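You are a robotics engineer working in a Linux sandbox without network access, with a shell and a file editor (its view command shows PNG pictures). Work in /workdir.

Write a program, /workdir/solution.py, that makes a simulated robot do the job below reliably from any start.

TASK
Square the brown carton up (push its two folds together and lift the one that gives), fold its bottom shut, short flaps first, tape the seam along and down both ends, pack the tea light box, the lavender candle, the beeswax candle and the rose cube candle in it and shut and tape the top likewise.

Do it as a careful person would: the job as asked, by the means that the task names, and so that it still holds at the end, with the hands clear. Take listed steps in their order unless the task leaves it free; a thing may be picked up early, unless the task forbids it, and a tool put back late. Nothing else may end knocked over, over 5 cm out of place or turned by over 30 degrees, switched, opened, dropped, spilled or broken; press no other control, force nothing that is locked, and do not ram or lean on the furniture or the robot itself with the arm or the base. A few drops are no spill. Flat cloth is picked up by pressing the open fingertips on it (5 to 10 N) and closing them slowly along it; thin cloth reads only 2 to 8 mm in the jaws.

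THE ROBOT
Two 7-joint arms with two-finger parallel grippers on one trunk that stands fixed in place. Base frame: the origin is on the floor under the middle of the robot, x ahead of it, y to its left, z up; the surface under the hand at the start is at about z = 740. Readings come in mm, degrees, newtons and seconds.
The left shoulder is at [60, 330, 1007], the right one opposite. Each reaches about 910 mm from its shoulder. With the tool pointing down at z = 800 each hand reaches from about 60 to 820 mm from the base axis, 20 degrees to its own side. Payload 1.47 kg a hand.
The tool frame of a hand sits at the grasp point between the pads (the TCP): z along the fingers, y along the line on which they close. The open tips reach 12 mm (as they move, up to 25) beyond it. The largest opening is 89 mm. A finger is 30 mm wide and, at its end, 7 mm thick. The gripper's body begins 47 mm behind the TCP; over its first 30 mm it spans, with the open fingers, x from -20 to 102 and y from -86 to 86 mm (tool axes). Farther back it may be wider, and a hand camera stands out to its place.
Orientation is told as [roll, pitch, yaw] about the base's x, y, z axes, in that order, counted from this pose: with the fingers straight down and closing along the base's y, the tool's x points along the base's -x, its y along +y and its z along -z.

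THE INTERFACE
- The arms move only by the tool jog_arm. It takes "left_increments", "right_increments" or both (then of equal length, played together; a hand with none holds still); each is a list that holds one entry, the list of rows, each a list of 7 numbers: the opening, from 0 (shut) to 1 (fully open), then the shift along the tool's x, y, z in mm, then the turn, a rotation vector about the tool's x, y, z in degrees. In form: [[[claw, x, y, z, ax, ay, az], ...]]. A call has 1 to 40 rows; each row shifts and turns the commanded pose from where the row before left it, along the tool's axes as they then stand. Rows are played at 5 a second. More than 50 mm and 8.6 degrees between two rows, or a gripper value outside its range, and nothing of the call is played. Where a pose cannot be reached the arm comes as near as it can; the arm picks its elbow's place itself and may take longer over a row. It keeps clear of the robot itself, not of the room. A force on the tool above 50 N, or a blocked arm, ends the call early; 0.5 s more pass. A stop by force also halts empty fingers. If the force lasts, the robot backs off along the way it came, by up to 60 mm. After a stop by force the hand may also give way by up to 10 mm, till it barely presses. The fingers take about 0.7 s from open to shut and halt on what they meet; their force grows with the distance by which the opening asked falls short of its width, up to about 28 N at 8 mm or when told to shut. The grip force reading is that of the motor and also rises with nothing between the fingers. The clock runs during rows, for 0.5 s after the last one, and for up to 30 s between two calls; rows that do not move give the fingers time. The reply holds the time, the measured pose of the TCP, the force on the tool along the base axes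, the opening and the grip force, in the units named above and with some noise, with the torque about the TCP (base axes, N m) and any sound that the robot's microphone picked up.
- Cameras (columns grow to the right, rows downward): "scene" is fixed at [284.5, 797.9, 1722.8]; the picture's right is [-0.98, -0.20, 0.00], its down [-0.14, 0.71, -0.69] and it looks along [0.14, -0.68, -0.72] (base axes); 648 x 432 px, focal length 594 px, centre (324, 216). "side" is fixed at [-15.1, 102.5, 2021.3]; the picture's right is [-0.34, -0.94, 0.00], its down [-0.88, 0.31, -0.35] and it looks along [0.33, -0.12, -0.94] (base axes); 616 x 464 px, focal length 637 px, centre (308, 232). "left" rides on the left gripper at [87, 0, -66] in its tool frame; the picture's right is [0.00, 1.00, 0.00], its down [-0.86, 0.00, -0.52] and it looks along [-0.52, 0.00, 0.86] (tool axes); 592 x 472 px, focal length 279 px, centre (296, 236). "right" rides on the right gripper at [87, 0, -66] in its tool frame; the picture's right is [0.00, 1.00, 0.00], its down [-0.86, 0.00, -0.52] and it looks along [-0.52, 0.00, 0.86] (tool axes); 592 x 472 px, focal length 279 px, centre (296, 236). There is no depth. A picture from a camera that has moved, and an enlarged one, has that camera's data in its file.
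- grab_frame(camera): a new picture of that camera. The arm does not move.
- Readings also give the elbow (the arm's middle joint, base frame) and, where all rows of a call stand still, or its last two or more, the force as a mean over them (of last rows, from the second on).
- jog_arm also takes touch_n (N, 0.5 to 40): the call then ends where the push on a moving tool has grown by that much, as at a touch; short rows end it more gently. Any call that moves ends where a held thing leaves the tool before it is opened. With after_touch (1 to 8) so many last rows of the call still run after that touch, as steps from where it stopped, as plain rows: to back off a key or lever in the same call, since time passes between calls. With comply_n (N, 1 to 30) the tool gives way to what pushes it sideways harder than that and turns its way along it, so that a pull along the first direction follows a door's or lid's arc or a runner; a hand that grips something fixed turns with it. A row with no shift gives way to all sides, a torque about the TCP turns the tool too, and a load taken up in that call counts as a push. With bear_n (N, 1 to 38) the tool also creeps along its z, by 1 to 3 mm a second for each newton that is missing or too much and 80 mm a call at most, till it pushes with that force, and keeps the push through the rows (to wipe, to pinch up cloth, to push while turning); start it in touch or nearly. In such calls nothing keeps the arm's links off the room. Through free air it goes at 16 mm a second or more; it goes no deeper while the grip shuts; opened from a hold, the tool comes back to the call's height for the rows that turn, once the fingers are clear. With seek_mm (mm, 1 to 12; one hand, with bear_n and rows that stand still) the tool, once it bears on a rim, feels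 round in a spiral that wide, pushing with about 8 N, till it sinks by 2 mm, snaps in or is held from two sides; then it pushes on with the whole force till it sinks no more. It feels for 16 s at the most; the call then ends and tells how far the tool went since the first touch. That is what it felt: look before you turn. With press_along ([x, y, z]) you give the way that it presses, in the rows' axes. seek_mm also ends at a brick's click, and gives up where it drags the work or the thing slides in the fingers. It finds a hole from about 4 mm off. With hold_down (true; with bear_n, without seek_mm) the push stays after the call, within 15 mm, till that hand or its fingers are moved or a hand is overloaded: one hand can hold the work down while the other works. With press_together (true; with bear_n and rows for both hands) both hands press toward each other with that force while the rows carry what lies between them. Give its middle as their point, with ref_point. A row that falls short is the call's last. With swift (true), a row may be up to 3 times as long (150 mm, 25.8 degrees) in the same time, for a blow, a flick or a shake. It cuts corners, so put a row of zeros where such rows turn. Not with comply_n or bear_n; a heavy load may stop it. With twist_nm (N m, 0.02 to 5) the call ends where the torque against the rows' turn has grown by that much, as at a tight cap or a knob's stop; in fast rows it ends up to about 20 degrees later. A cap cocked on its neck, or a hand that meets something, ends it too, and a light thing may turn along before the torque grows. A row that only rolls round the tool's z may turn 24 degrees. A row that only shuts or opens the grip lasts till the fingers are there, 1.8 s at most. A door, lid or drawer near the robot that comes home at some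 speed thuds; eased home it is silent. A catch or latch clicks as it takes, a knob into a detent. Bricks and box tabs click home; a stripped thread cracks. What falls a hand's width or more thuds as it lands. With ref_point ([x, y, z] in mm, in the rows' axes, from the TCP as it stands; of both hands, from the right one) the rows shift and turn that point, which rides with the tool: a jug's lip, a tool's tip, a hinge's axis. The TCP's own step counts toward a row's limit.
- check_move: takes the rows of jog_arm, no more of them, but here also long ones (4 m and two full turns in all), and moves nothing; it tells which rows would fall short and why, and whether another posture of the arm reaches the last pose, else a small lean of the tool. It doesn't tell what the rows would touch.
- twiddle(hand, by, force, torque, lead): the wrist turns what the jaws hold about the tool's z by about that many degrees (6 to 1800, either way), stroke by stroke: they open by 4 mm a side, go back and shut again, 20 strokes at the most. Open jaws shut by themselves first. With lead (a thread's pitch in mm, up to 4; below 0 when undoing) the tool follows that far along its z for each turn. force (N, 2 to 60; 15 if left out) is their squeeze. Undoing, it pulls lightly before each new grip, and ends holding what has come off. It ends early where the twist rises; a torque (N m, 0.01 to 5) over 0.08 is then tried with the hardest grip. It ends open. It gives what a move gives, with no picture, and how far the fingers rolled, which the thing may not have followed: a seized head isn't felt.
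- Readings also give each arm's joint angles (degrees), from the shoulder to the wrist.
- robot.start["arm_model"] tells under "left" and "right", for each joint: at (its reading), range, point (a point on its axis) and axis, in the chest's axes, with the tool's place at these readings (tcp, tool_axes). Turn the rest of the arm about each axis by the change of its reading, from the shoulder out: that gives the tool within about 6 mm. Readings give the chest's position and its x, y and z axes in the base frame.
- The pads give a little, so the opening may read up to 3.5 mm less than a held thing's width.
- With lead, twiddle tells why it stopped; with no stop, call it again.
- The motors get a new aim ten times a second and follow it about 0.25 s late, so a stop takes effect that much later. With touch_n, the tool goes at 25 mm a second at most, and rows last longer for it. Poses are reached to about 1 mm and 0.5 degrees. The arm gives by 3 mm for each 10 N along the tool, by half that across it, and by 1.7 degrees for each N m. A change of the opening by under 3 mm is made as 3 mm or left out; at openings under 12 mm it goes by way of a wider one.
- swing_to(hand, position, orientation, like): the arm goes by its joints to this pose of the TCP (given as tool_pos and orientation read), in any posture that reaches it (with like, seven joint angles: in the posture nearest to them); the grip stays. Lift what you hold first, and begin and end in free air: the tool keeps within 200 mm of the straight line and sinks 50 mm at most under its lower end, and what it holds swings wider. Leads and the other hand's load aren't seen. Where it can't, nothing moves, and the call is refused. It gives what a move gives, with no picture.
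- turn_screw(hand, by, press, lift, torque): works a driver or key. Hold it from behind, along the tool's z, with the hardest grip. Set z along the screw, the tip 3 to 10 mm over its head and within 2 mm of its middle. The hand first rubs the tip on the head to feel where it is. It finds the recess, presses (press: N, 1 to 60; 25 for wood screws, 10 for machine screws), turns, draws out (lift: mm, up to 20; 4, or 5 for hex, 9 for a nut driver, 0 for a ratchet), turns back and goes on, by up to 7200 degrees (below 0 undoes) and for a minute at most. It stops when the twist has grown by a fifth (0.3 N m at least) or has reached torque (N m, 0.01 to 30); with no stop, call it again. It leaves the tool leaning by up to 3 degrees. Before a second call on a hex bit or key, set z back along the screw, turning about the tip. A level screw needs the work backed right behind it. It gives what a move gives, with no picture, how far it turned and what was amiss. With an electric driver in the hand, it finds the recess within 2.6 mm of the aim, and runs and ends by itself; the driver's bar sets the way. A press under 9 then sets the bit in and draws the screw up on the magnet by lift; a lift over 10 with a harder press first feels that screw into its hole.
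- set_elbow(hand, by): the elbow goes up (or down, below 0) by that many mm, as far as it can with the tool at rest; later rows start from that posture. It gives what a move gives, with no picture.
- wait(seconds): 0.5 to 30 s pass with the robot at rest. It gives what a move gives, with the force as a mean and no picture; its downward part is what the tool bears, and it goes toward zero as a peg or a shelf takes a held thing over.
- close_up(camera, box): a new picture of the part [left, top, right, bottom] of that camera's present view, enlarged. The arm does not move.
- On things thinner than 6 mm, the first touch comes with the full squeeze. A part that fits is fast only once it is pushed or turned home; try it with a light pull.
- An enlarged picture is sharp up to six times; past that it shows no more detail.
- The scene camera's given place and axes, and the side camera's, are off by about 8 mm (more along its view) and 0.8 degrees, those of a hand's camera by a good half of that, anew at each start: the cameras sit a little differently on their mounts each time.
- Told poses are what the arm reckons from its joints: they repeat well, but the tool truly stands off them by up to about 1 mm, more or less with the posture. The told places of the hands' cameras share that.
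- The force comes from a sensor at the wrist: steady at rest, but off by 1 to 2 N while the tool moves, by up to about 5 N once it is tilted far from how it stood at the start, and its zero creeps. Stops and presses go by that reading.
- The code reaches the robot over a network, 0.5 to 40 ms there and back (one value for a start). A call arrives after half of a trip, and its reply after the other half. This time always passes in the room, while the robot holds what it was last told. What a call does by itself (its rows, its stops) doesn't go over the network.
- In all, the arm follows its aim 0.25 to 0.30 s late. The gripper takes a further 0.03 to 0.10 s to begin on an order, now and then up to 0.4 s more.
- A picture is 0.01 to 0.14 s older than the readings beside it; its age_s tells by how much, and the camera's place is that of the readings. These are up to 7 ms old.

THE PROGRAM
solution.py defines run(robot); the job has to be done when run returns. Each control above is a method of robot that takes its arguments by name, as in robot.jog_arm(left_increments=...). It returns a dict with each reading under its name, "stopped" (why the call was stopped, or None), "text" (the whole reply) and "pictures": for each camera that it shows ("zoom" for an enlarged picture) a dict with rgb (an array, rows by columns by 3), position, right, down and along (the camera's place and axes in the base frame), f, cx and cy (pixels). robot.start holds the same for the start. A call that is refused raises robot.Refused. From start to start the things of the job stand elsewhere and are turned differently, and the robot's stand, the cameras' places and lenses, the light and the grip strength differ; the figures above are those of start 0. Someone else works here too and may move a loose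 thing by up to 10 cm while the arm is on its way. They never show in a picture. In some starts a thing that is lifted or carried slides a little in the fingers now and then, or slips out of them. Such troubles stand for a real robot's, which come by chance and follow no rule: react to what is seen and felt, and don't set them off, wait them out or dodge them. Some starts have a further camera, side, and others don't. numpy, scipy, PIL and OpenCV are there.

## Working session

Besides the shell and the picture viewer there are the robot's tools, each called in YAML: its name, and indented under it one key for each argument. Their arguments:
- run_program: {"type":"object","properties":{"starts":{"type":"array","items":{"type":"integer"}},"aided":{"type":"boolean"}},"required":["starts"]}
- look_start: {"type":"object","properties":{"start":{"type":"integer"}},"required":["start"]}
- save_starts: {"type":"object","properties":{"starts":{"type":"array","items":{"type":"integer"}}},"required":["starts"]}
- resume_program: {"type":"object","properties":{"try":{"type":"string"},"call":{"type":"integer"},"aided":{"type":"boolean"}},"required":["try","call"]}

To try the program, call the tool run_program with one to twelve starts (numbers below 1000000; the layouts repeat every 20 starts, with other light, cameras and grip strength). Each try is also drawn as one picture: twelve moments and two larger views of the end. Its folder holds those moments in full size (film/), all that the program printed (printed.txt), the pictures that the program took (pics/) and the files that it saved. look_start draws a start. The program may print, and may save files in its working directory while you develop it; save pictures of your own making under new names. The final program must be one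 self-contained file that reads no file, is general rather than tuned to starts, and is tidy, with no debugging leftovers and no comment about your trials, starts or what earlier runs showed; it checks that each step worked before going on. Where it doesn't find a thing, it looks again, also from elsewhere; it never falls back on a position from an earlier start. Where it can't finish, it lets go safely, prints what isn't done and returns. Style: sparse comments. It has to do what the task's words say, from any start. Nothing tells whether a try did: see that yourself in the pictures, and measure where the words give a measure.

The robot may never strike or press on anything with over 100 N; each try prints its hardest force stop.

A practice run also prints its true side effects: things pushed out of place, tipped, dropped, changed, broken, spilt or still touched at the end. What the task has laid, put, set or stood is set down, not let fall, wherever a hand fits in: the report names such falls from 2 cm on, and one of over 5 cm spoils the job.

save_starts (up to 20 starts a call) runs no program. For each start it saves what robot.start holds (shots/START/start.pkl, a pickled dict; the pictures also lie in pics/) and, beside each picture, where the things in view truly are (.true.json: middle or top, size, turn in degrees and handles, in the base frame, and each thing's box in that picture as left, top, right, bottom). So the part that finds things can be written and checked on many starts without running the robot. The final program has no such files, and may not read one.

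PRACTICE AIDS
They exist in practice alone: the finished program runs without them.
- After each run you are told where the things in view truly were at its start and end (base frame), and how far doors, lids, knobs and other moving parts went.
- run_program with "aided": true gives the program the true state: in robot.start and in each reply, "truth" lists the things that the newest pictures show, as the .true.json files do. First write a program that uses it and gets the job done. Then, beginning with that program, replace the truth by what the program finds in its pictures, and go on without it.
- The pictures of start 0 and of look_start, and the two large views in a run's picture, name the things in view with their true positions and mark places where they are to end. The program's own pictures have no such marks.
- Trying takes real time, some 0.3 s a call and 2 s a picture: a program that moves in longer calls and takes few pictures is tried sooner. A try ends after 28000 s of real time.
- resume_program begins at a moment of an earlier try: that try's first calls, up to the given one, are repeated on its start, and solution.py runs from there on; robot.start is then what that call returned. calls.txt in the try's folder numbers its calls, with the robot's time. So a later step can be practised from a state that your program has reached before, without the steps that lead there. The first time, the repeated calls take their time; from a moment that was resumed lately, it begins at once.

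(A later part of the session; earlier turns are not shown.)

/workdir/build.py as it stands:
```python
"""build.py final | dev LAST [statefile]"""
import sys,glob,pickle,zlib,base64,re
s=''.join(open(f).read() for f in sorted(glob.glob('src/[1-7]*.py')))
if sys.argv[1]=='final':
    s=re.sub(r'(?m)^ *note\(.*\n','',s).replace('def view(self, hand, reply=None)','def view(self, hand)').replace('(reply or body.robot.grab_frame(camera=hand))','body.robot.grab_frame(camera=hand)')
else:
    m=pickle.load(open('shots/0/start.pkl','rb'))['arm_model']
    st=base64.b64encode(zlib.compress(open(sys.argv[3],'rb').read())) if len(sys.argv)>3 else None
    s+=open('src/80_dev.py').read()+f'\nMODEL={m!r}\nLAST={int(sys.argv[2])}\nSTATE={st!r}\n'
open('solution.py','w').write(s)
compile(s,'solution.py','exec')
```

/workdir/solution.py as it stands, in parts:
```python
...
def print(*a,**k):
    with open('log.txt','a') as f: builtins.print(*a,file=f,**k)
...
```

```bash
cd /workdir && sed -n 1,385p src/40_job.py
```

```text
# ---------------------------------------------------------------- the job

# Heights of the left and right fingertips at the two folds, counted from the creases, in the order that they are tried.
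KEYS = ((0.4, 0.4), (-0.4, 1.0), (1.2, 0.0), (-1.1, 1.6))
# Place in the carton (along, across) and the hand's roll and tilt there.
SLOTS = {"tea": (-68, 8, 26, 12), "lavender": (5, 31, 0, 20), "beeswax": (1, -32, 0, 4), "rose": (70, -5, -26, 10)}
# Marks of the roller: along the seam, above the top, and the gun's lean.
TAIL = 45.0
TAPING = ((-145, 95, -10), (-132, -TAIL, -10), (-110, -TAIL, -10), (-110, 12, -10), (-35, 12, 0), (40, 12, 20),
          (40, 12, 52), (110, 12, 52), (110, -TAIL, 52), (110, -TAIL, 35), (122, 20, 45))
WAY_BACK = ((100, 28, 45), (41, 28, 45), (40, 28, 20), (-35, 50, 0), TAPING[0])


class Job(Bench):
    def __init__(self, robot):
        super().__init__(robot)
        self.gun_grip, self.keys, self.pressure = GUN_GRIP, list(KEYS), 1.0
        self.ends, self.packed, self.mishaps = 1, [], 0

    def steps(self):
        def shut(end):
            return [(f"fold the {end}'s short flaps", self.fold_short), (f"fold the {end}'s long flaps", self.fold_long),
                    (f"tape the {end}", self.tape)]

        return [("square the carton up", self.square), ("turn its bottom up", lambda: self.turn_over(-90)),
                *shut("bottom"), ("turn it upright", lambda: self.turn_over(-270)), ("open its top wide", self.spread_long),
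                *[(f"pack the {name}", functools.partial(self.pack, name)) for name in SLOTS],
                *shut("top"), ("put the tape gun back", self.finish)]

    def attempt(self, step):
        """Do a step, taking stock anew after each mishap; returns whether it is done."""
        for self.mishaps in range(6):
            try:
                if self.mishaps or self.table is None:
                    self.take_stock()
                self.make_room()
                step()
                return True
            except (Trouble, self.body.robot.Refused) as trouble:
                print("Trouble:", trouble)
        return False

    def give_up(self):
        """Put back whatever is still held and take the hands away, as far as the arms allow."""
        for action in (self.put_back, *[functools.partial(self.retire, hand) for hand in HANDS]):
            try:
                action()
            except (Trouble, self.body.robot.Refused) as trouble:
                print("Trouble:", trouble)

    def clear_away(self):
        if self.gun_askew():
            self.restore_gun()
        for thing in self.intruders():
            if thing.name == "gun":
                self.shift_gun(self.free_spot(thing, ["right"]))
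            else:
                self.shift_good(self.free_spot(thing, ["left"], ["right"]))

    def make_room(self):
        """Move loose things out of the way, and a squared carton to where it is worked on."""
        self.clear_away()
        if self.box.shear >= SQUARE and self.box.apart(self.station) > 25:
            self.handle(self.box.but().adopt(self.station))
            self.clear_away()

    # ------------------------------------------------------------ squaring

    def feel_table(self, hand):
        """Lower the fingertips onto the table; returns how much higher it reads than expected."""
        body = self.body
        start = body.aim[hand][0]
        if not body.play(body.path(hand).by(-Z * 14, speed=5), touch_n=2.0):
            raise Trouble("the table is not felt")
        p, R = body.pose(hand)
        rise = p[2] - against(Z * TABLE, Z, R, body.opening(hand))[0][2]
        if rise > 3:
            raise Trouble("a fingertip has come down on something")
        self.push(body.path(hand).to(start, speed=30).rest(1))
        body.tare(hand)
        return rise

    def slide_flat(self, goal):
        """Slide the flat carton along under the fingertips of both hands."""
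        box = self.box
        inset = np.clip(reach("right", box.at(115, 0)) - 590, 0, 50)

        def press(f, height):
            def stage(hand):
                out = -level(box.yaw + f * (goal.yaw - box.yaw)) * SIDE[hand]
                point = box.p + f * (goal.p - box.p) + out * (80 + inset * SIDE[hand]) + Z * height
                return against(point, Z, leaning(out, out, 8), 60.0)
            return stage

        self.gather(press(0, 25), press(1, 10))
        height = 13
        while sum(self.body.force(hand)[2] for hand in HANDS) < 14 and height > 4:
            height -= 1.5
            self.both(press(0, height), speed=15)
        note(f"slide {height} {self.body.force('left')} {self.body.force('right')}")
        self.both(*[press(f, height) for f in (0.25, 0.5, 0.75, 1)], speed=25)
        self.both(press(1, 30), speed=25)
        self.bed = box.adopt(goal).but()

    def square(self):
        """Stop the left fold with one hand, and with the other lead the right one up and over, so that it stays."""
        body, box = self.body, self.box
        if box.shear >= SQUARE:
            return
        if box.apart(self.bed) > 15:
            self.slide_flat(self.bed)

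        def fold(angle):
            before, after = np.interp([box.shear, angle], [30, 80], [0, 65])
            return box.at(after - before - LONG - SHORT * cos(box.shear), 0)

        def mark(hand, angle):
            u = box.u
            if hand == "right":
                R = leaning(u, u, 6)
                point = fold(angle) + u * 2 * LONG + Z * CARD + 2 * SHORT * (u * cos(angle) + Z * sin(angle))
                return point - R @ vec(-15, 0, tip(60)), R, 60.0
            tilt = np.clip(angle - 48, 5, 50)
            R = leaning(box.v, -u, tilt)
            point = fold(angle) - u * CARD * sin(angle) + Z * max(CARD, 1 + 14 * sin(tilt))
            return point - 7 * (u * cos(tilt) + Z * sin(tilt)) - R[:, 2] * tip(0), R, 0.0

        def beside(gap, *rises):
            def stage(hand):
                p, R, opening = mark(hand, box.shear)
                return p - box.u * SIDE[hand] * gap + Z * rises[HANDS.index(hand)], R, opening
            return stage

        def lag(hand, angle):
            return (body.pose(hand)[0] - mark(hand, angle)[0]) @ box.u

        def swing(start, end, force, hands=HANDS):
            """Lead the lifted fold round its hinge with a thrust along the rising wall; returns the slack between the hands."""
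            along = box.u * cos(start) + Z * sin(start)
            extra = np.clip((force - body.force("right") @ along) * np.interp(start, [20, 80], [0.55, 0.35]), -12, 12)
            paths = [body.path(hand) for hand in hands]
            for path in paths:
                before = path.p - mark(path.hand, start)[0]
                if path.hand == "right":
                    after = turn(box.v, start - end) @ before - along * extra
                else:
                    after = before * max(cos(end), 0.2) / max(cos(start), 0.2) + box.u * extra * cos(start)
                for f in np.linspace(0.2, 1, 5):
                    p, R, _ = mark(path.hand, start + f * (end - start))
                    path.row(p + f * after + (1 - f) * before, R)
            self.push(*[path.rest(2) for path in paths])
            note(f"sq {end} F={body.force('right') @ (box.u * cos(end) + Z * sin(end)):.1f} du={lag('right', end) - lag('left', end):.1f} dz={(body.pose('right')[0] - mark('right', end)[0])[2]:.1f} {(body.pose('left')[0] - mark('left', end)[0])[2]:.1f} {state()}", end in (22, 60, 97, 133))
            return lag("right", end) - lag("left", end)

        def prise():
            self.both(beside(7, 5, 2), speed=25, touch_n=10)
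            body.tare(*HANDS)
            rises = [self.feel_table(hand) + key for hand, key in zip(HANDS, self.keys[0])]
            self.both(beside(7, *rises), beside(-5, *rises), speed=15)
            note(f"folds {np.array(rises)} {lag('left', 2):.1f} {lag('right', 2):.1f}")
            if abs(lag("right", 2) - lag("left", 2)) > 6:
                self.both(beside(10, *rises))
                raise Trouble("the folds are not felt")
            box.place(box.at(lag("left", 2), 0), box.yaw)
            tight = swing(2, 2, 24)
            swing(2, 8, 24)
            swing(8, 14, 22)
            if swing(14, 22, 18) < tight + 3:
                swing(22, 30, 11)
                return
            swing(22, 22, 30)
            if swing(22, 30, 30) > tight + 5:
                swing(30, 16, 14)
                swing(16, 2, 8)
                self.both(beside(10, *rises), speed=20)
                self.keys.append(self.keys.pop(0))
                raise Trouble("the fold does not give")
            swing(30, 30, 12)

        self.gather(beside(7, 70, 70), *[functools.partial(mark, angle=a) for a in (box.shear, 60, 97)],
                    lookout=beside(7, 150, 150))
        self.doubts = [{"shear": shear} for shear in (2, 20, 40, 60, 90)]
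        if box.shear < 10:
            prise()
        else:
            self.both(beside(7, 0, 20))
            self.both(beside(-3, 0, 8), beside(-3, 0, -2), speed=15)
        for start, end in itertools.pairwise(np.linspace(30 if box.shear < 10 else box.shear, 90, 7)):
            swing(start, end, 10 if start < 70 else 12)
        swing(90, 97, 12)
        swing(97, 97, 12)
        away = body.path("left").by(-box.u * 12, speed=10)
        self.push(away.by(Z * 165 - box.u * 60, R=leaning(box.v, -box.u, 35)))
        for step in ((97, 104, 9), (104, 111, 7), (111, 118, 5), (118, 125, 4), (125, 133, 4)):
            swing(*step, ["right"])
        body.wait(10)
        path = body.path("right")
        ahead = path.p - mark("right", 133)[0]
        for back in range(1, 44):
            path.row(mark("right", 133 - back)[0] + ahead + Z * back / 10)
        self.push(path.by(Z * 50))
        box.place(fold(90) + box.u * (LONG - 15), box.yaw).shear = 90
        measure_shear(box, self.inspect(60))
        note(f"squared {box.shear} {error(box)} {state()}")
        self.doubts = []
        if box.shear < SQUARE:
            raise Trouble("the carton does not stay square")

    # ------------------------------------------------------------ handling the box with both hands

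    def handle(self, goal):
        """Take the box between its end walls, turn it about its length as far as the goal is, and set it down there."""
        body, box = self.body, self.box
        sweep = goal.pitch - box.pitch
        pitches, top = ({"left": 25, "right": 56}, 150) if sweep else ({"left": -15, "right": -10}, box.waist() + 70)
        count = int(max(abs(sweep) / 5, abs(goal.yaw - box.yaw) / 4, 2))

        def hold(f, height, gap):
            def stage(hand):
                u = level(box.yaw + f * (goal.yaw - box.yaw))
                out, pitch = -u * SIDE[hand], turn(u, pitches[hand] + f * sweep)
                point = box.p + f * (goal.p - box.p) + Z * height + out * (LONG + CARD + gap) - pitch @ Z * 15 * sin(22)
                return against(point, out, pitch @ leaning(out, out, 22), 53.0 - 7 * SIDE[hand])
            return stage

        def carry(gap):
            return [hold(f, top, gap) for f in np.linspace(0, 1, count + 1)] + [hold(1, goal.waist() + 12, gap)]

        def squeeze():
            return (body.force("right") - body.force("left")) @ unit(body.aim["right"][0] - body.aim["left"][0]) / 2

        def set_down(f, height, gap):
            self.both(hold(f, height, gap), speed=20)
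            self.both(hold(f, height, 3), speed=10)
            self.both(hold(f, height, 12), hold(f, height + 40, 30))

        start, gap = box.waist(), -1.5
        self.gather(hold(0, start + 20, 30), hold(0, start, 0), *carry(0), hold(1, goal.waist(), -3),
                    hold(1, goal.waist() + 40, 30))
        self.both(hold(0, start, 18), speed=100)
        self.doubts = [{"pitch": goal.pitch}]
        wanted = 5 + 0.7 * len(self.packed)
        try:
            self.both(hold(0, start, gap), speed=25)
            while squeeze() < wanted:
                gap -= min(2.5, 0.45 * (wanted + 2 - squeeze()))
                if gap < -11:
                    raise Trouble("the carton is not felt between the hands")
                self.both(hold(0, start, gap), speed=25)
            note(f"squeeze {gap:.1f} {squeeze():.1f} {state()}")
            self.both(*carry(gap), speed=80)
        except Trouble:
            p, R = body.aim["right"]
            stages = carry(gap)[:-1]
            misses = [np.linalg.norm(stage("right")[0] - p) + 300 * np.abs(stage("right")[1] - R).max() for stage in stages]
            self.both(*stages[max(np.argmin(misses) - 1, 0)::-1], hold(0, start + 12, gap))
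            set_down(0, start, gap)
            raise
        note(f"carried {squeeze():.1f} {state()}")
        set_down(1, goal.waist(), gap)
        self.box, self.doubts = goal, [{"pitch": box.pitch}]
        self.inspect()
        self.doubts = []

    def turn_over(self, pitch):
        while self.box.pitch > pitch:
            self.handle(self.box.but(pitch=self.box.pitch - 90).adopt(self.station))

    # ------------------------------------------------------------ flaps

    def check_flaps(self, which, expected, low, high):
        """Look at these upper flaps after bending them; returns their angles."""
        box = self.box
        setattr(box, box.upper_end(), tuple(expected if k in which else a for k, a in enumerate(box.upper_flaps())))
        angles = measure_flaps(box, self.inspect(), which, low, high)
        note(f"flaps {angles} {state(True)}")
        return angles

    def fold_short(self):
        box = self.box

        def press(angle, gap=0.0):
            def stage(hand):
                out = -box.u * SIDE[hand]
                normal = out * cos(angle) + Z * sin(angle)
                lever = np.interp(angle, [0, 30, 68, 100], [50, 42, 38, 44])
                point = box.p + out * LONG + Z * (box.rim() - 4) + lever * (Z * cos(angle) - out * sin(angle))
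                return against(point + normal * (CARD + gap), normal, leaning(out, out, 22), 0.0)
            return stage

        self.gather(press(0, 28), press(135))
        self.both(*[press(a) for a in (0, 5, 10, 15)], speed=25)
        self.both(*[press(a) for a in range(20, 156, 5)])
        note(f"short {state(True)}")
        self.body.wait(12 + 3 * self.mishaps)
        self.both(*[press(a) for a in range(150, 60, -6)], press(60, 30))
        box.shear = 90
        if min(self.check_flaps((1, 3), 90, 0, 112)) < 83 - self.mishaps:
            raise Trouble("a short flap does not stay down")

    def at_long_flaps(self, across, above, facing, splay=0.4):
        """Stage with a fingertip's corner on either side of the box, placed from the flap's hinge."""
        box = self.box

        def stage(hand):
            out, aside = box.v * SIDE[hand], -box.u * SIDE[hand]
            R = leaning(aside, unit(aside + splay * out), 43)
            corner = vec(15, 7 * facing * np.sign(out @ R[:, 1]), tip(0))
            return box.p + out * (SHORT + across) + Z * (box.rim() + above) - R @ corner, R, 0.0
        return stage

    def spread_long(self):
        def press(angle, gap=0.0):
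            lever = np.interp(angle, [0, 60], [52, 46])
            return self.at_long_flaps(lever * sin(angle) - gap * cos(angle), lever * cos(angle) + gap * sin(angle) + 2, 1)

        self.gather(self.at_long_flaps(-22, 87, 1), press(0, 22), press(128))
        self.both(press(0, 22))
        self.both(*[press(a) for a in (0, 5, 10, 15)], speed=25)
        self.both(*[press(a) for a in range(20, 129, 6)])
        note(f"spread {state(True)}")
        self.body.wait(8)
        self.both(*[press(a) for a in range(120, 30, -10)], press(35, 30))
        if max(self.check_flaps((0, 2), -74, -100, 0)) > -55:
            raise Trouble("a long flap does not stay open")

    def fold_long(self):
        def press(angle, gap=0.0):
            if angle < 0:
                return self.at_long_flaps(CARD + gap - FLAP * sin(angle), FLAP * cos(angle) - 18, -1, 0.4 + 0.3 * sin(angle))
            lever, off = np.interp(angle, [0, 70], [47, 43]), CARD + gap
            return self.at_long_flaps(off * cos(angle) - lever * sin(angle), lever * cos(angle) + off * sin(angle), -1)

        start = -90 if min(self.box.upper_flaps()) < -15 else 0
        self.gather(press(start, 25 + start / 7), press(0), press(90))
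        self.both(*[press(a) for a in range(start, 16, 5)], speed=25)
        self.both(*[press(a) for a in range(20, 91, 5)])
        note(f"long {state(True)}")
        self.body.wait(8)
        self.both(*[press(a) for a in range(80, 10, -10)], press(20, 30))
        if min(self.check_flaps((0, 2), 42, -30, 80)) < 23:
            raise Trouble("a long flap does not stay bent")

    def beside_seam(self, height):
        box = self.box
        R = tool_axes(box.u * 0.58 - box.v * 0.5 - Z * 0.64, box.u)
        corner = vec(*(np.sign(-R[2, :2]) * (15, 7)), tip(0))
        return box.at(-70, 58, box.rim() + height) - R @ corner, R, 0.0

    def hold_shut(self):
        """With a finger of the left hand on each long flap, shut them and hold the box down."""
        body, box = self.body, self.box
        R = leaning(box.u, -box.u, 30)

        def press(angle, gap=0.0):
            opening = min(SPAN, 2 * (SHORT - 48 * sin(angle) + CARD * cos(angle)))
            return against(box.at(-50, 0, box.rim() + 48 * cos(angle) + CARD * sin(angle) + gap), Z, R, opening)

        self.push(self.travel("left", *press(30, 70)).rest(2))
        self.follow(box, [self.eyes.view("left")], 12)
        self.push(body.path("left").to(*press(30, 30)).rest(1))
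        body.tare("left")
        path = body.path("left")
        for angle in range(30, 91, 4):
            path.to(*press(angle), speed=50)
        self.push(path.by(-Z * 3).rest(2))
        self.bear("left", -Z, 22, 0.35)
        note(f"held {body.pose('left')[0] - press(90)[0]} {state(True)}")
        if abs(body.pose("left")[0][2] - press(90)[0][2]) > 9:
            raise Trouble("the long flaps do not lie flat")

    def hold_aside(self):
        """Make way for the roller and hold the box down beside the seam."""
        body = self.body
        self.push(body.path("left").by(Z * 15, speed=20).by(Z * 15).to(*self.beside_seam(27)).by(-Z * 15).rest(2))
        body.tare("left")
        self.push(body.path("left").by(-Z * 13, speed=20).rest(2))
        self.bear("left", -Z, 22, 0.45)

    # ------------------------------------------------------------ the tape gun

    def gun_hold(self, place):
        at, R = self.gun_grip
```

```bash
cd /workdir && cat gt.py; cat dry.sh
```

```text
def run(robot):
    j=D.job=Job(Spy(robot))
    try:
        j.take_stock(); j.make_room(); g=j.loose['gun']; home=j.gun_place=g.but(); spot=j.free_spot; askew=j.gun_askew
        for yaw,flip in ((180,False),(0,True)):
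            odd=home.but(p=home.at(190,33) if yaw else home.at(30,33),yaw=home.yaw+yaw)
            j.free_spot=lambda *a:odd; j.gun_askew=lambda:False; grasp=j.grasp
            if flip:
                g.face=-1
                def gr(h,t,*a):
                    t.face=1; grasp(h,t,*a); t.face=-1
                j.grasp=gr
            j.restore_gun(); j.free_spot,j.gun_askew,j.grasp=spot,askew,grasp
            t=D.T['red tape gun']; note(f"#### ODD {t['centre']} {t['yaw']} {t['tilt']} face {g.face}")
            j.attempt(lambda:0)
            t=D.T['red tape gun']; note(f"#### BACK {t['centre']} {t['yaw']} {t['tilt']} {g.apart(home):.0f}")
    except Exception as e:
        note(f'CRASH {e!r} {[(f.name,f.lineno) for f in traceback.extract_tb(e.__traceback__)]}')
export OMP_NUM_THREADS=1; cd /workdir; (python3 fake.py $1 > /tmp/a 2>&1 & python3 fake.py $2 > /tmp/b 2>&1; wait; cat /tmp/a /tmp/b | sed 's/  */ /g;s/\[ /[/g;s/\.\([] ]\)/\1/g;s/ the / /g' | cut -c1-130 | tr '\n' ';' | sed 's/==/\n==/g')
```

```bash
cd /workdir && python3 build.py final && cp -r src src_v6 && cp solution.py old/final_068.py && wc solution.py && grep -nE "note\(|truth|pickle|open\(|\bstart [0-9]|runs/|debug|TODO" solution.py; python3 - <<'E'
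import ast,re,collections
s=open('/workdir/solution.py').read()
t=ast.parse(s)
names=collections.Counter(re.findall(r'[A-Za-z_]\w*',s))
for n in ast.walk(t):
    if isinstance(n,(ast.FunctionDef,ast.ClassDef)) and names[n.name]<2: print('unused def',n.name)
    if isinstance(n,ast.Name) and isinstance(n.ctx,ast.Store) and names[n.id]<2: print('unused name',n.id,n.lineno)
    if isinstance(n,(ast.Import,ast.ImportFrom)):
        for a in n.names:
            if names[(a.asname or a.name).split('.')[0]]<2: print('unused import',a.name)
print(max(len(l) for l in s.splitlines()))
E
python3 -m pyflakes solution.py 2>&1 | head; head -30 solution.py
```

```text
 1929 10981 91867 solution.py
unused def run
135
python3.13: No module named pyflakes
"""Set up a flat carton, tape its bottom, pack four goods into it and tape its top."""
import copy
import functools
import itertools
import re

import cv2
import numpy as np
from scipy import ndimage
from scipy.optimize import least_squares
from scipy.spatial.distance import cdist
from scipy.spatial.transform import Rotation

X, Y, Z = np.eye(3)
DOWN = np.diag([-1.0, 1.0, -1.0])
HANDS = ("left", "right")
SIDE = {"left": 1.0, "right": -1.0}
OTHER = {"left": "right", "right": "left"}
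SHOULDER = {hand: np.array([60, 330 * SIDE[hand], 1007]) for hand in HANDS}
SPAN = 89.0
TABLE = 740.0
HOME = {hand: (np.array([470, 330 * SIDE[hand], TABLE + 290]), np.diag([1.0, -1.0, -1.0])) for hand in HANDS}


class Trouble(Exception):
    """A step did not work out."""


class OutOfReach(Trouble):
    pass
```

run_program:
  starts: [3010,3011,3012,3013,3014,3015,3016,3017,3018,3019]

```text
start 3010: the program ran to its end; ended at 1114 s after 566 calls; force stops 0; side effects: none; picture: runs/068_start3010/film.png
truly, at the start (base frame, mm): brown carton middle [540.0, -111.0, 742.0], turned -95.0 degrees; tea light box middle [368.0, 90.0, 758.0], turned -88.0 degrees; brown carton inside top [496.0, -107.0, 808.0], turned -95.0 degrees; lavender candle middle [272.0, 102.0, 760.0], turned -145.0 degrees; beeswax candle middle [553.0, 54.0, 757.0], turned -166.0 degrees; rose cube candle middle [663.0, 43.0, 758.0], turned -107.0 degrees; brown carton back bottom flap middle [446.0, -233.0, 750.0], turned to 0.0 degrees (shut 90.0, open 0.0); brown carton front bottom flap middle [457.0, -104.0, 742.0], turned to 0.0 degrees (shut 90.0, open 0.0); brown carton right bottom flap middle [447.0, -264.0, 744.0], turned to -0.0 degrees (shut 90.0, open 0.0); brown carton left bottom flap middle [463.0, -74.0, 748.0], turned to 0.0 degrees (shut 90.0, open 0.0); brown carton back wall middle [529.0, -240.0, 750.0], turned to 178.0 degrees (shut 90.0, open 0.0); brown carton right wall middle [527.0, -270.0, 744.0], turned to 2.0 degrees (shut 90.0, open 0.0); brown carton left wall middle [543.0, -81.0, 748.0], turned to 2.0 degrees (shut 90.0, open 0.0); brown carton back top flap middle [613.0, -247.0, 750.0], turned to 0.0 degrees (shut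 90.0, open 0.0); brown carton right top flap middle [607.0, -277.0, 744.0], turned to -0.0 degrees (shut 90.0, open 0.0); brown carton front top flap middle [624.0, -118.0, 742.0], turned to 0.0 degrees (shut 90.0, open 0.0)
truly, at the end (base frame, mm): brown carton middle [527.0, -104.0, 792.0], turned -70.0 degrees; tea light box middle [447.0, -60.0, 765.0], turned 20.0 degrees; brown carton inside top [464.0, -126.0, 748.0], turned -70.0 degrees; lavender candle middle [494.0, -122.0, 765.0], turned -154.0 degrees; beeswax candle middle [432.0, -136.0, 761.0], turned -142.0 degrees; rose cube candle middle [481.0, -192.0, 765.0], turned -70.0 degrees; brown carton right top flap middle [486.0, -188.0, 839.0], turned to 90.2 degrees (shut 90.0, open 0.0); brown carton right wall middle [498.0, -219.0, 792.0], turned to 88.4 degrees (shut 90.0, open 0.0); brown carton back top flap middle [434.0, -141.0, 843.0], turned to 90.3 degrees (shut 90.0, open 0.0); red tape gun middle [480.0, -440.0, 769.0], turned 1.0 degrees; brown carton front top flap middle [496.0, -115.0, 843.0], turned to 90.4 degrees (shut 90.0, open 0.0); brown carton back wall middle [402.0, -152.0, 792.0], turned to 91.6 degrees (shut 90.0, open 0.0); brown carton left top flap middle [444.0, -68.0, 839.0], turned to 90.2 degrees (shut 90.0, open 0.0); brown carton back bottom flap middle [434.0, -141.0, 742.0], turned to 90.0 degrees (shut 90.0, open 0.0); brown carton front bottom flap middle [496.0, -115.0, 742.0], turned to 90.0 degrees (shut 90.0, open 0.0); brown wax sponge middle [518.0, -561.0, 747.0], turned 0.0 degrees
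truly, parts that move: brown carton back bottom flap turns from 90 (shut) to 0 (open) degrees: 0 at the start, 0 to 90.4 on the way, 90 at the end; brown carton front bottom flap turns from 90 (shut) to 0 (open) degrees: 0 at the start, 0 to 90.4 on the way, 90 at the end; brown carton right bottom flap turns from 90 (shut) to 0 (open) degrees: -0 at the start, -0 to 148.1 on the way, 89.6 at the end; brown carton left bottom flap turns from 90 (shut) to 0 (open) degrees: 0 at the start, 0 to 149.6 on the way, 89.6 at the end; brown carton back wall turns from 90 (shut) to 0 (open) degrees: 178 at the start, 47.8 to 178 on the way, 91.6 at the end; brown carton right wall turns from 90 (shut) to 0 (open) degrees: 2 at the start, 2 to 132.2 on the way, 88.4 at the end; brown carton left wall turns from 90 (shut) to 0 (open) degrees: 2 at the start, 2 to 132.2 on the way, 88.4 at the end; brown carton back top flap turns from 90 (shut) to 0 (open) degrees: 0 at the start, -131.6 to 90.4 on the way, 90.3 at the end
The carton is packed and taped.

start 3011: the program ran to its end; ended at 1157 s after 589 calls; force stops 0; side effects: none; picture: runs/068_start3011/film.png
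truly, at the start (base frame, mm): brown carton middle [498.0, -168.0, 742.0], turned -88.0 degrees; tea light box middle [550.0, 0.0, 758.0], turned 176.0 degrees; brown carton inside top [454.0, -169.0, 808.0], turned -88.0 degrees; lavender candle middle [381.0, 56.0, 760.0], turned 5.0 degrees; beeswax candle middle [626.0, 99.0, 757.0], turned 131.0 degrees; rose cube candle middle [492.0, 81.0, 758.0], turned -103.0 degrees; brown carton left bottom flap middle [418.0, -140.0, 748.0], turned to 0.0 degrees (shut 90.0, open 0.0); brown carton front bottom flap middle [415.0, -170.0, 742.0], turned to 0.0 degrees (shut 90.0, open 0.0); brown carton left wall middle [498.0, -138.0, 748.0], turned to 2.0 degrees (shut 90.0, open 0.0); brown carton back bottom flap middle [418.0, -300.0, 750.0], turned to 0.0 degrees (shut 90.0, open 0.0); brown carton back wall middle [502.0, -298.0, 750.0], turned to 178.0 degrees (shut 90.0, open 0.0); brown carton right bottom flap middle [423.0, -330.0, 744.0], turned to -0.0 degrees (shut 90.0, open 0.0); brown carton right wall middle [503.0, -328.0, 744.0], turned to 2.0 degrees (shut 90.0, open 0.0); brown carton left top flap middle [577.0, -135.0, 748.0], turned to 0.0 degrees (shut 90.0, open 0.0); brown carton front top flap middle [582.0, -165.0, 742.0], turned to 0.0 degrees (shut 90.0, open 0.0); brown carton back top flap middle [586.0, -295.0, 750.0], turned to 0.0 degrees (shut 90.0, open 0.0)
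truly, at the end (base frame, mm): brown carton middle [549.0, -113.0, 792.0], turned -70.0 degrees; tea light box middle [471.0, -70.0, 765.0], turned -160.0 degrees; brown carton inside top [486.0, -135.0, 748.0], turned -70.0 degrees; lavender candle middle [517.0, -126.0, 763.0], turned 24.0 degrees; beeswax candle middle [453.0, -142.0, 761.0], turned 153.0 degrees; rose cube candle middle [503.0, -194.0, 765.0], turned -70.0 degrees; brown carton right top flap middle [508.0, -196.0, 839.0], turned to 90.1 degrees (shut 90.0, open 0.0); brown carton back top flap middle [455.0, -148.0, 843.0], turned to 90.3 degrees (shut 90.0, open 0.0); brown carton right wall middle [519.0, -227.0, 792.0], turned to 89.5 degrees (shut 90.0, open 0.0); brown carton front top flap middle [518.0, -124.0, 843.0], turned to 90.4 degrees (shut 90.0, open 0.0); brown carton back wall middle [423.0, -159.0, 792.0], turned to 90.5 degrees (shut 90.0, open 0.0); red tape gun middle [524.0, -479.0, 769.0], turned -7.0 degrees; brown carton left top flap middle [465.0, -76.0, 839.0], turned to 90.1 degrees (shut 90.0, open 0.0); brown carton back bottom flap middle [455.0, -148.0, 742.0], turned to 90.0 degrees (shut 90.0, open 0.0); brown carton front bottom flap middle [518.0, -124.0, 742.0], turned to 90.0 degrees (shut 90.0, open 0.0); brown carton left wall middle [453.0, -45.0, 792.0], turned to 89.5 degrees (shut 90.0, open 0.0)
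truly, parts that move: brown carton left bottom flap turns from 90 (shut) to 0 (open) degrees: 0 at the start, 0 to 148.8 on the way, 89.7 at the end; brown carton front bottom flap turns from 90 (shut) to 0 (open) degrees: 0 at the start, 0 to 90.5 on the way, 90 at the end; brown carton left wall turns from 90 (shut) to 0 (open) degrees: 2 at the start, 2 to 131.9 on the way, 89.5 at the end; brown carton back bottom flap turns from 90 (shut) to 0 (open) degrees: 0 at the start, 0 to 90.5 on the way, 90 at the end; brown carton back wall turns from 90 (shut) to 0 (open) degrees: 178 at the start, 48.1 to 178 on the way, 90.5 at the end; brown carton right bottom flap turns from 90 (shut) to 0 (open) degrees: -0 at the start, -0 to 149.4 on the way, 89.7 at the end; brown carton right wall turns from 90 (shut) to 0 (open) degrees: 2 at the start, 2 to 131.9 on the way, 89.5 at the end; brown carton left top flap turns from 90 (shut) to 0 (open) degrees: 0 at the start, 0 to 146.5 on the way, 90.1 at the end
The carton is packed and taped.

start 3012: the program ran to its end; ended at 1159 s after 589 calls; force stops 0; side effects: none; picture: runs/068_start3012/film.png
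truly, at the start (base frame, mm): brown carton middle [423.0, -54.0, 742.0], turned -72.0 degrees; tea light box middle [394.0, 127.0, 758.0], turned -94.0 degrees; brown carton inside top [380.0, -68.0, 808.0], turned -72.0 degrees; lavender candle middle [264.0, 124.0, 760.0], turned -158.0 degrees; beeswax candle middle [597.0, 126.0, 757.0], turned -44.0 degrees; rose cube candle middle [610.0, -4.0, 758.0], turned 154.0 degrees; brown carton back wall middle [463.0, -177.0, 750.0], turned to 178.0 degrees (shut 90.0, open 0.0); brown carton back bottom flap middle [384.0, -204.0, 750.0], turned to 0.0 degrees (shut 90.0, open 0.0); brown carton right wall middle [473.0, -206.0, 744.0], turned to 2.0 degrees (shut 90.0, open 0.0); brown carton right bottom flap middle [397.0, -231.0, 744.0], turned to -0.0 degrees (shut 90.0, open 0.0); brown carton back top flap middle [543.0, -151.0, 750.0], turned to 0.0 degrees (shut 90.0, open 0.0); brown carton right top flap middle [549.0, -181.0, 744.0], turned to -0.0 degrees (shut 90.0, open 0.0); brown carton front bottom flap middle [343.0, -80.0, 742.0], turned to 0.0 degrees (shut 90.0, open 0.0); brown carton left wall middle [413.0, -25.0, 748.0], turned to 2.0 degrees (shut 90.0, open 0.0); brown carton left bottom flap middle [337.0, -51.0, 748.0], turned to 0.0 degrees (shut 90.0, open 0.0); brown carton front top flap middle [502.0, -28.0, 742.0], turned to 0.0 degrees (shut 90.0, open 0.0)
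truly, at the end (base frame, mm): brown carton middle [548.0, -102.0, 792.0], turned -71.0 degrees; tea light box middle [468.0, -57.0, 765.0], turned -161.0 degrees; brown carton inside top [485.0, -124.0, 748.0], turned -71.0 degrees; lavender candle middle [515.0, -119.0, 765.0], turned 161.0 degrees; beeswax candle middle [454.0, -133.0, 761.0], turned -23.0 degrees; rose cube candle middle [501.0, -187.0, 765.0], turned -161.0 degrees; brown carton right top flap middle [506.0, -185.0, 840.0], turned to 88.4 degrees (shut 90.0, open 0.0); brown carton back top flap middle [440.0, -142.0, 871.0], turned to 33.1 degrees (shut 90.0, open 0.0); brown carton right wall middle [517.0, -216.0, 792.0], turned to 89.0 degrees (shut 90.0, open 0.0); red tape gun middle [512.0, -459.0, 786.0], turned -2.0 degrees; brown carton front top flap middle [530.0, -108.0, 870.0], turned to 35.6 degrees (shut 90.0, open 0.0); brown carton back wall middle [422.0, -148.0, 792.0], turned to 91.0 degrees (shut 90.0, open 0.0); brown carton right bottom flap middle [506.0, -185.0, 745.0], turned to 89.7 degrees (shut 90.0, open 0.0); brown carton left top flap middle [465.0, -65.0, 840.0], turned to 87.9 degrees (shut 90.0, open 0.0); brown carton back bottom flap middle [454.0, -137.0, 742.0], turned to 90.1 degrees (shut 90.0, open 0.0); brown carton front bottom flap middle [517.0, -113.0, 742.0], turned to 90.1 degrees (shut 90.0, open 0.0)
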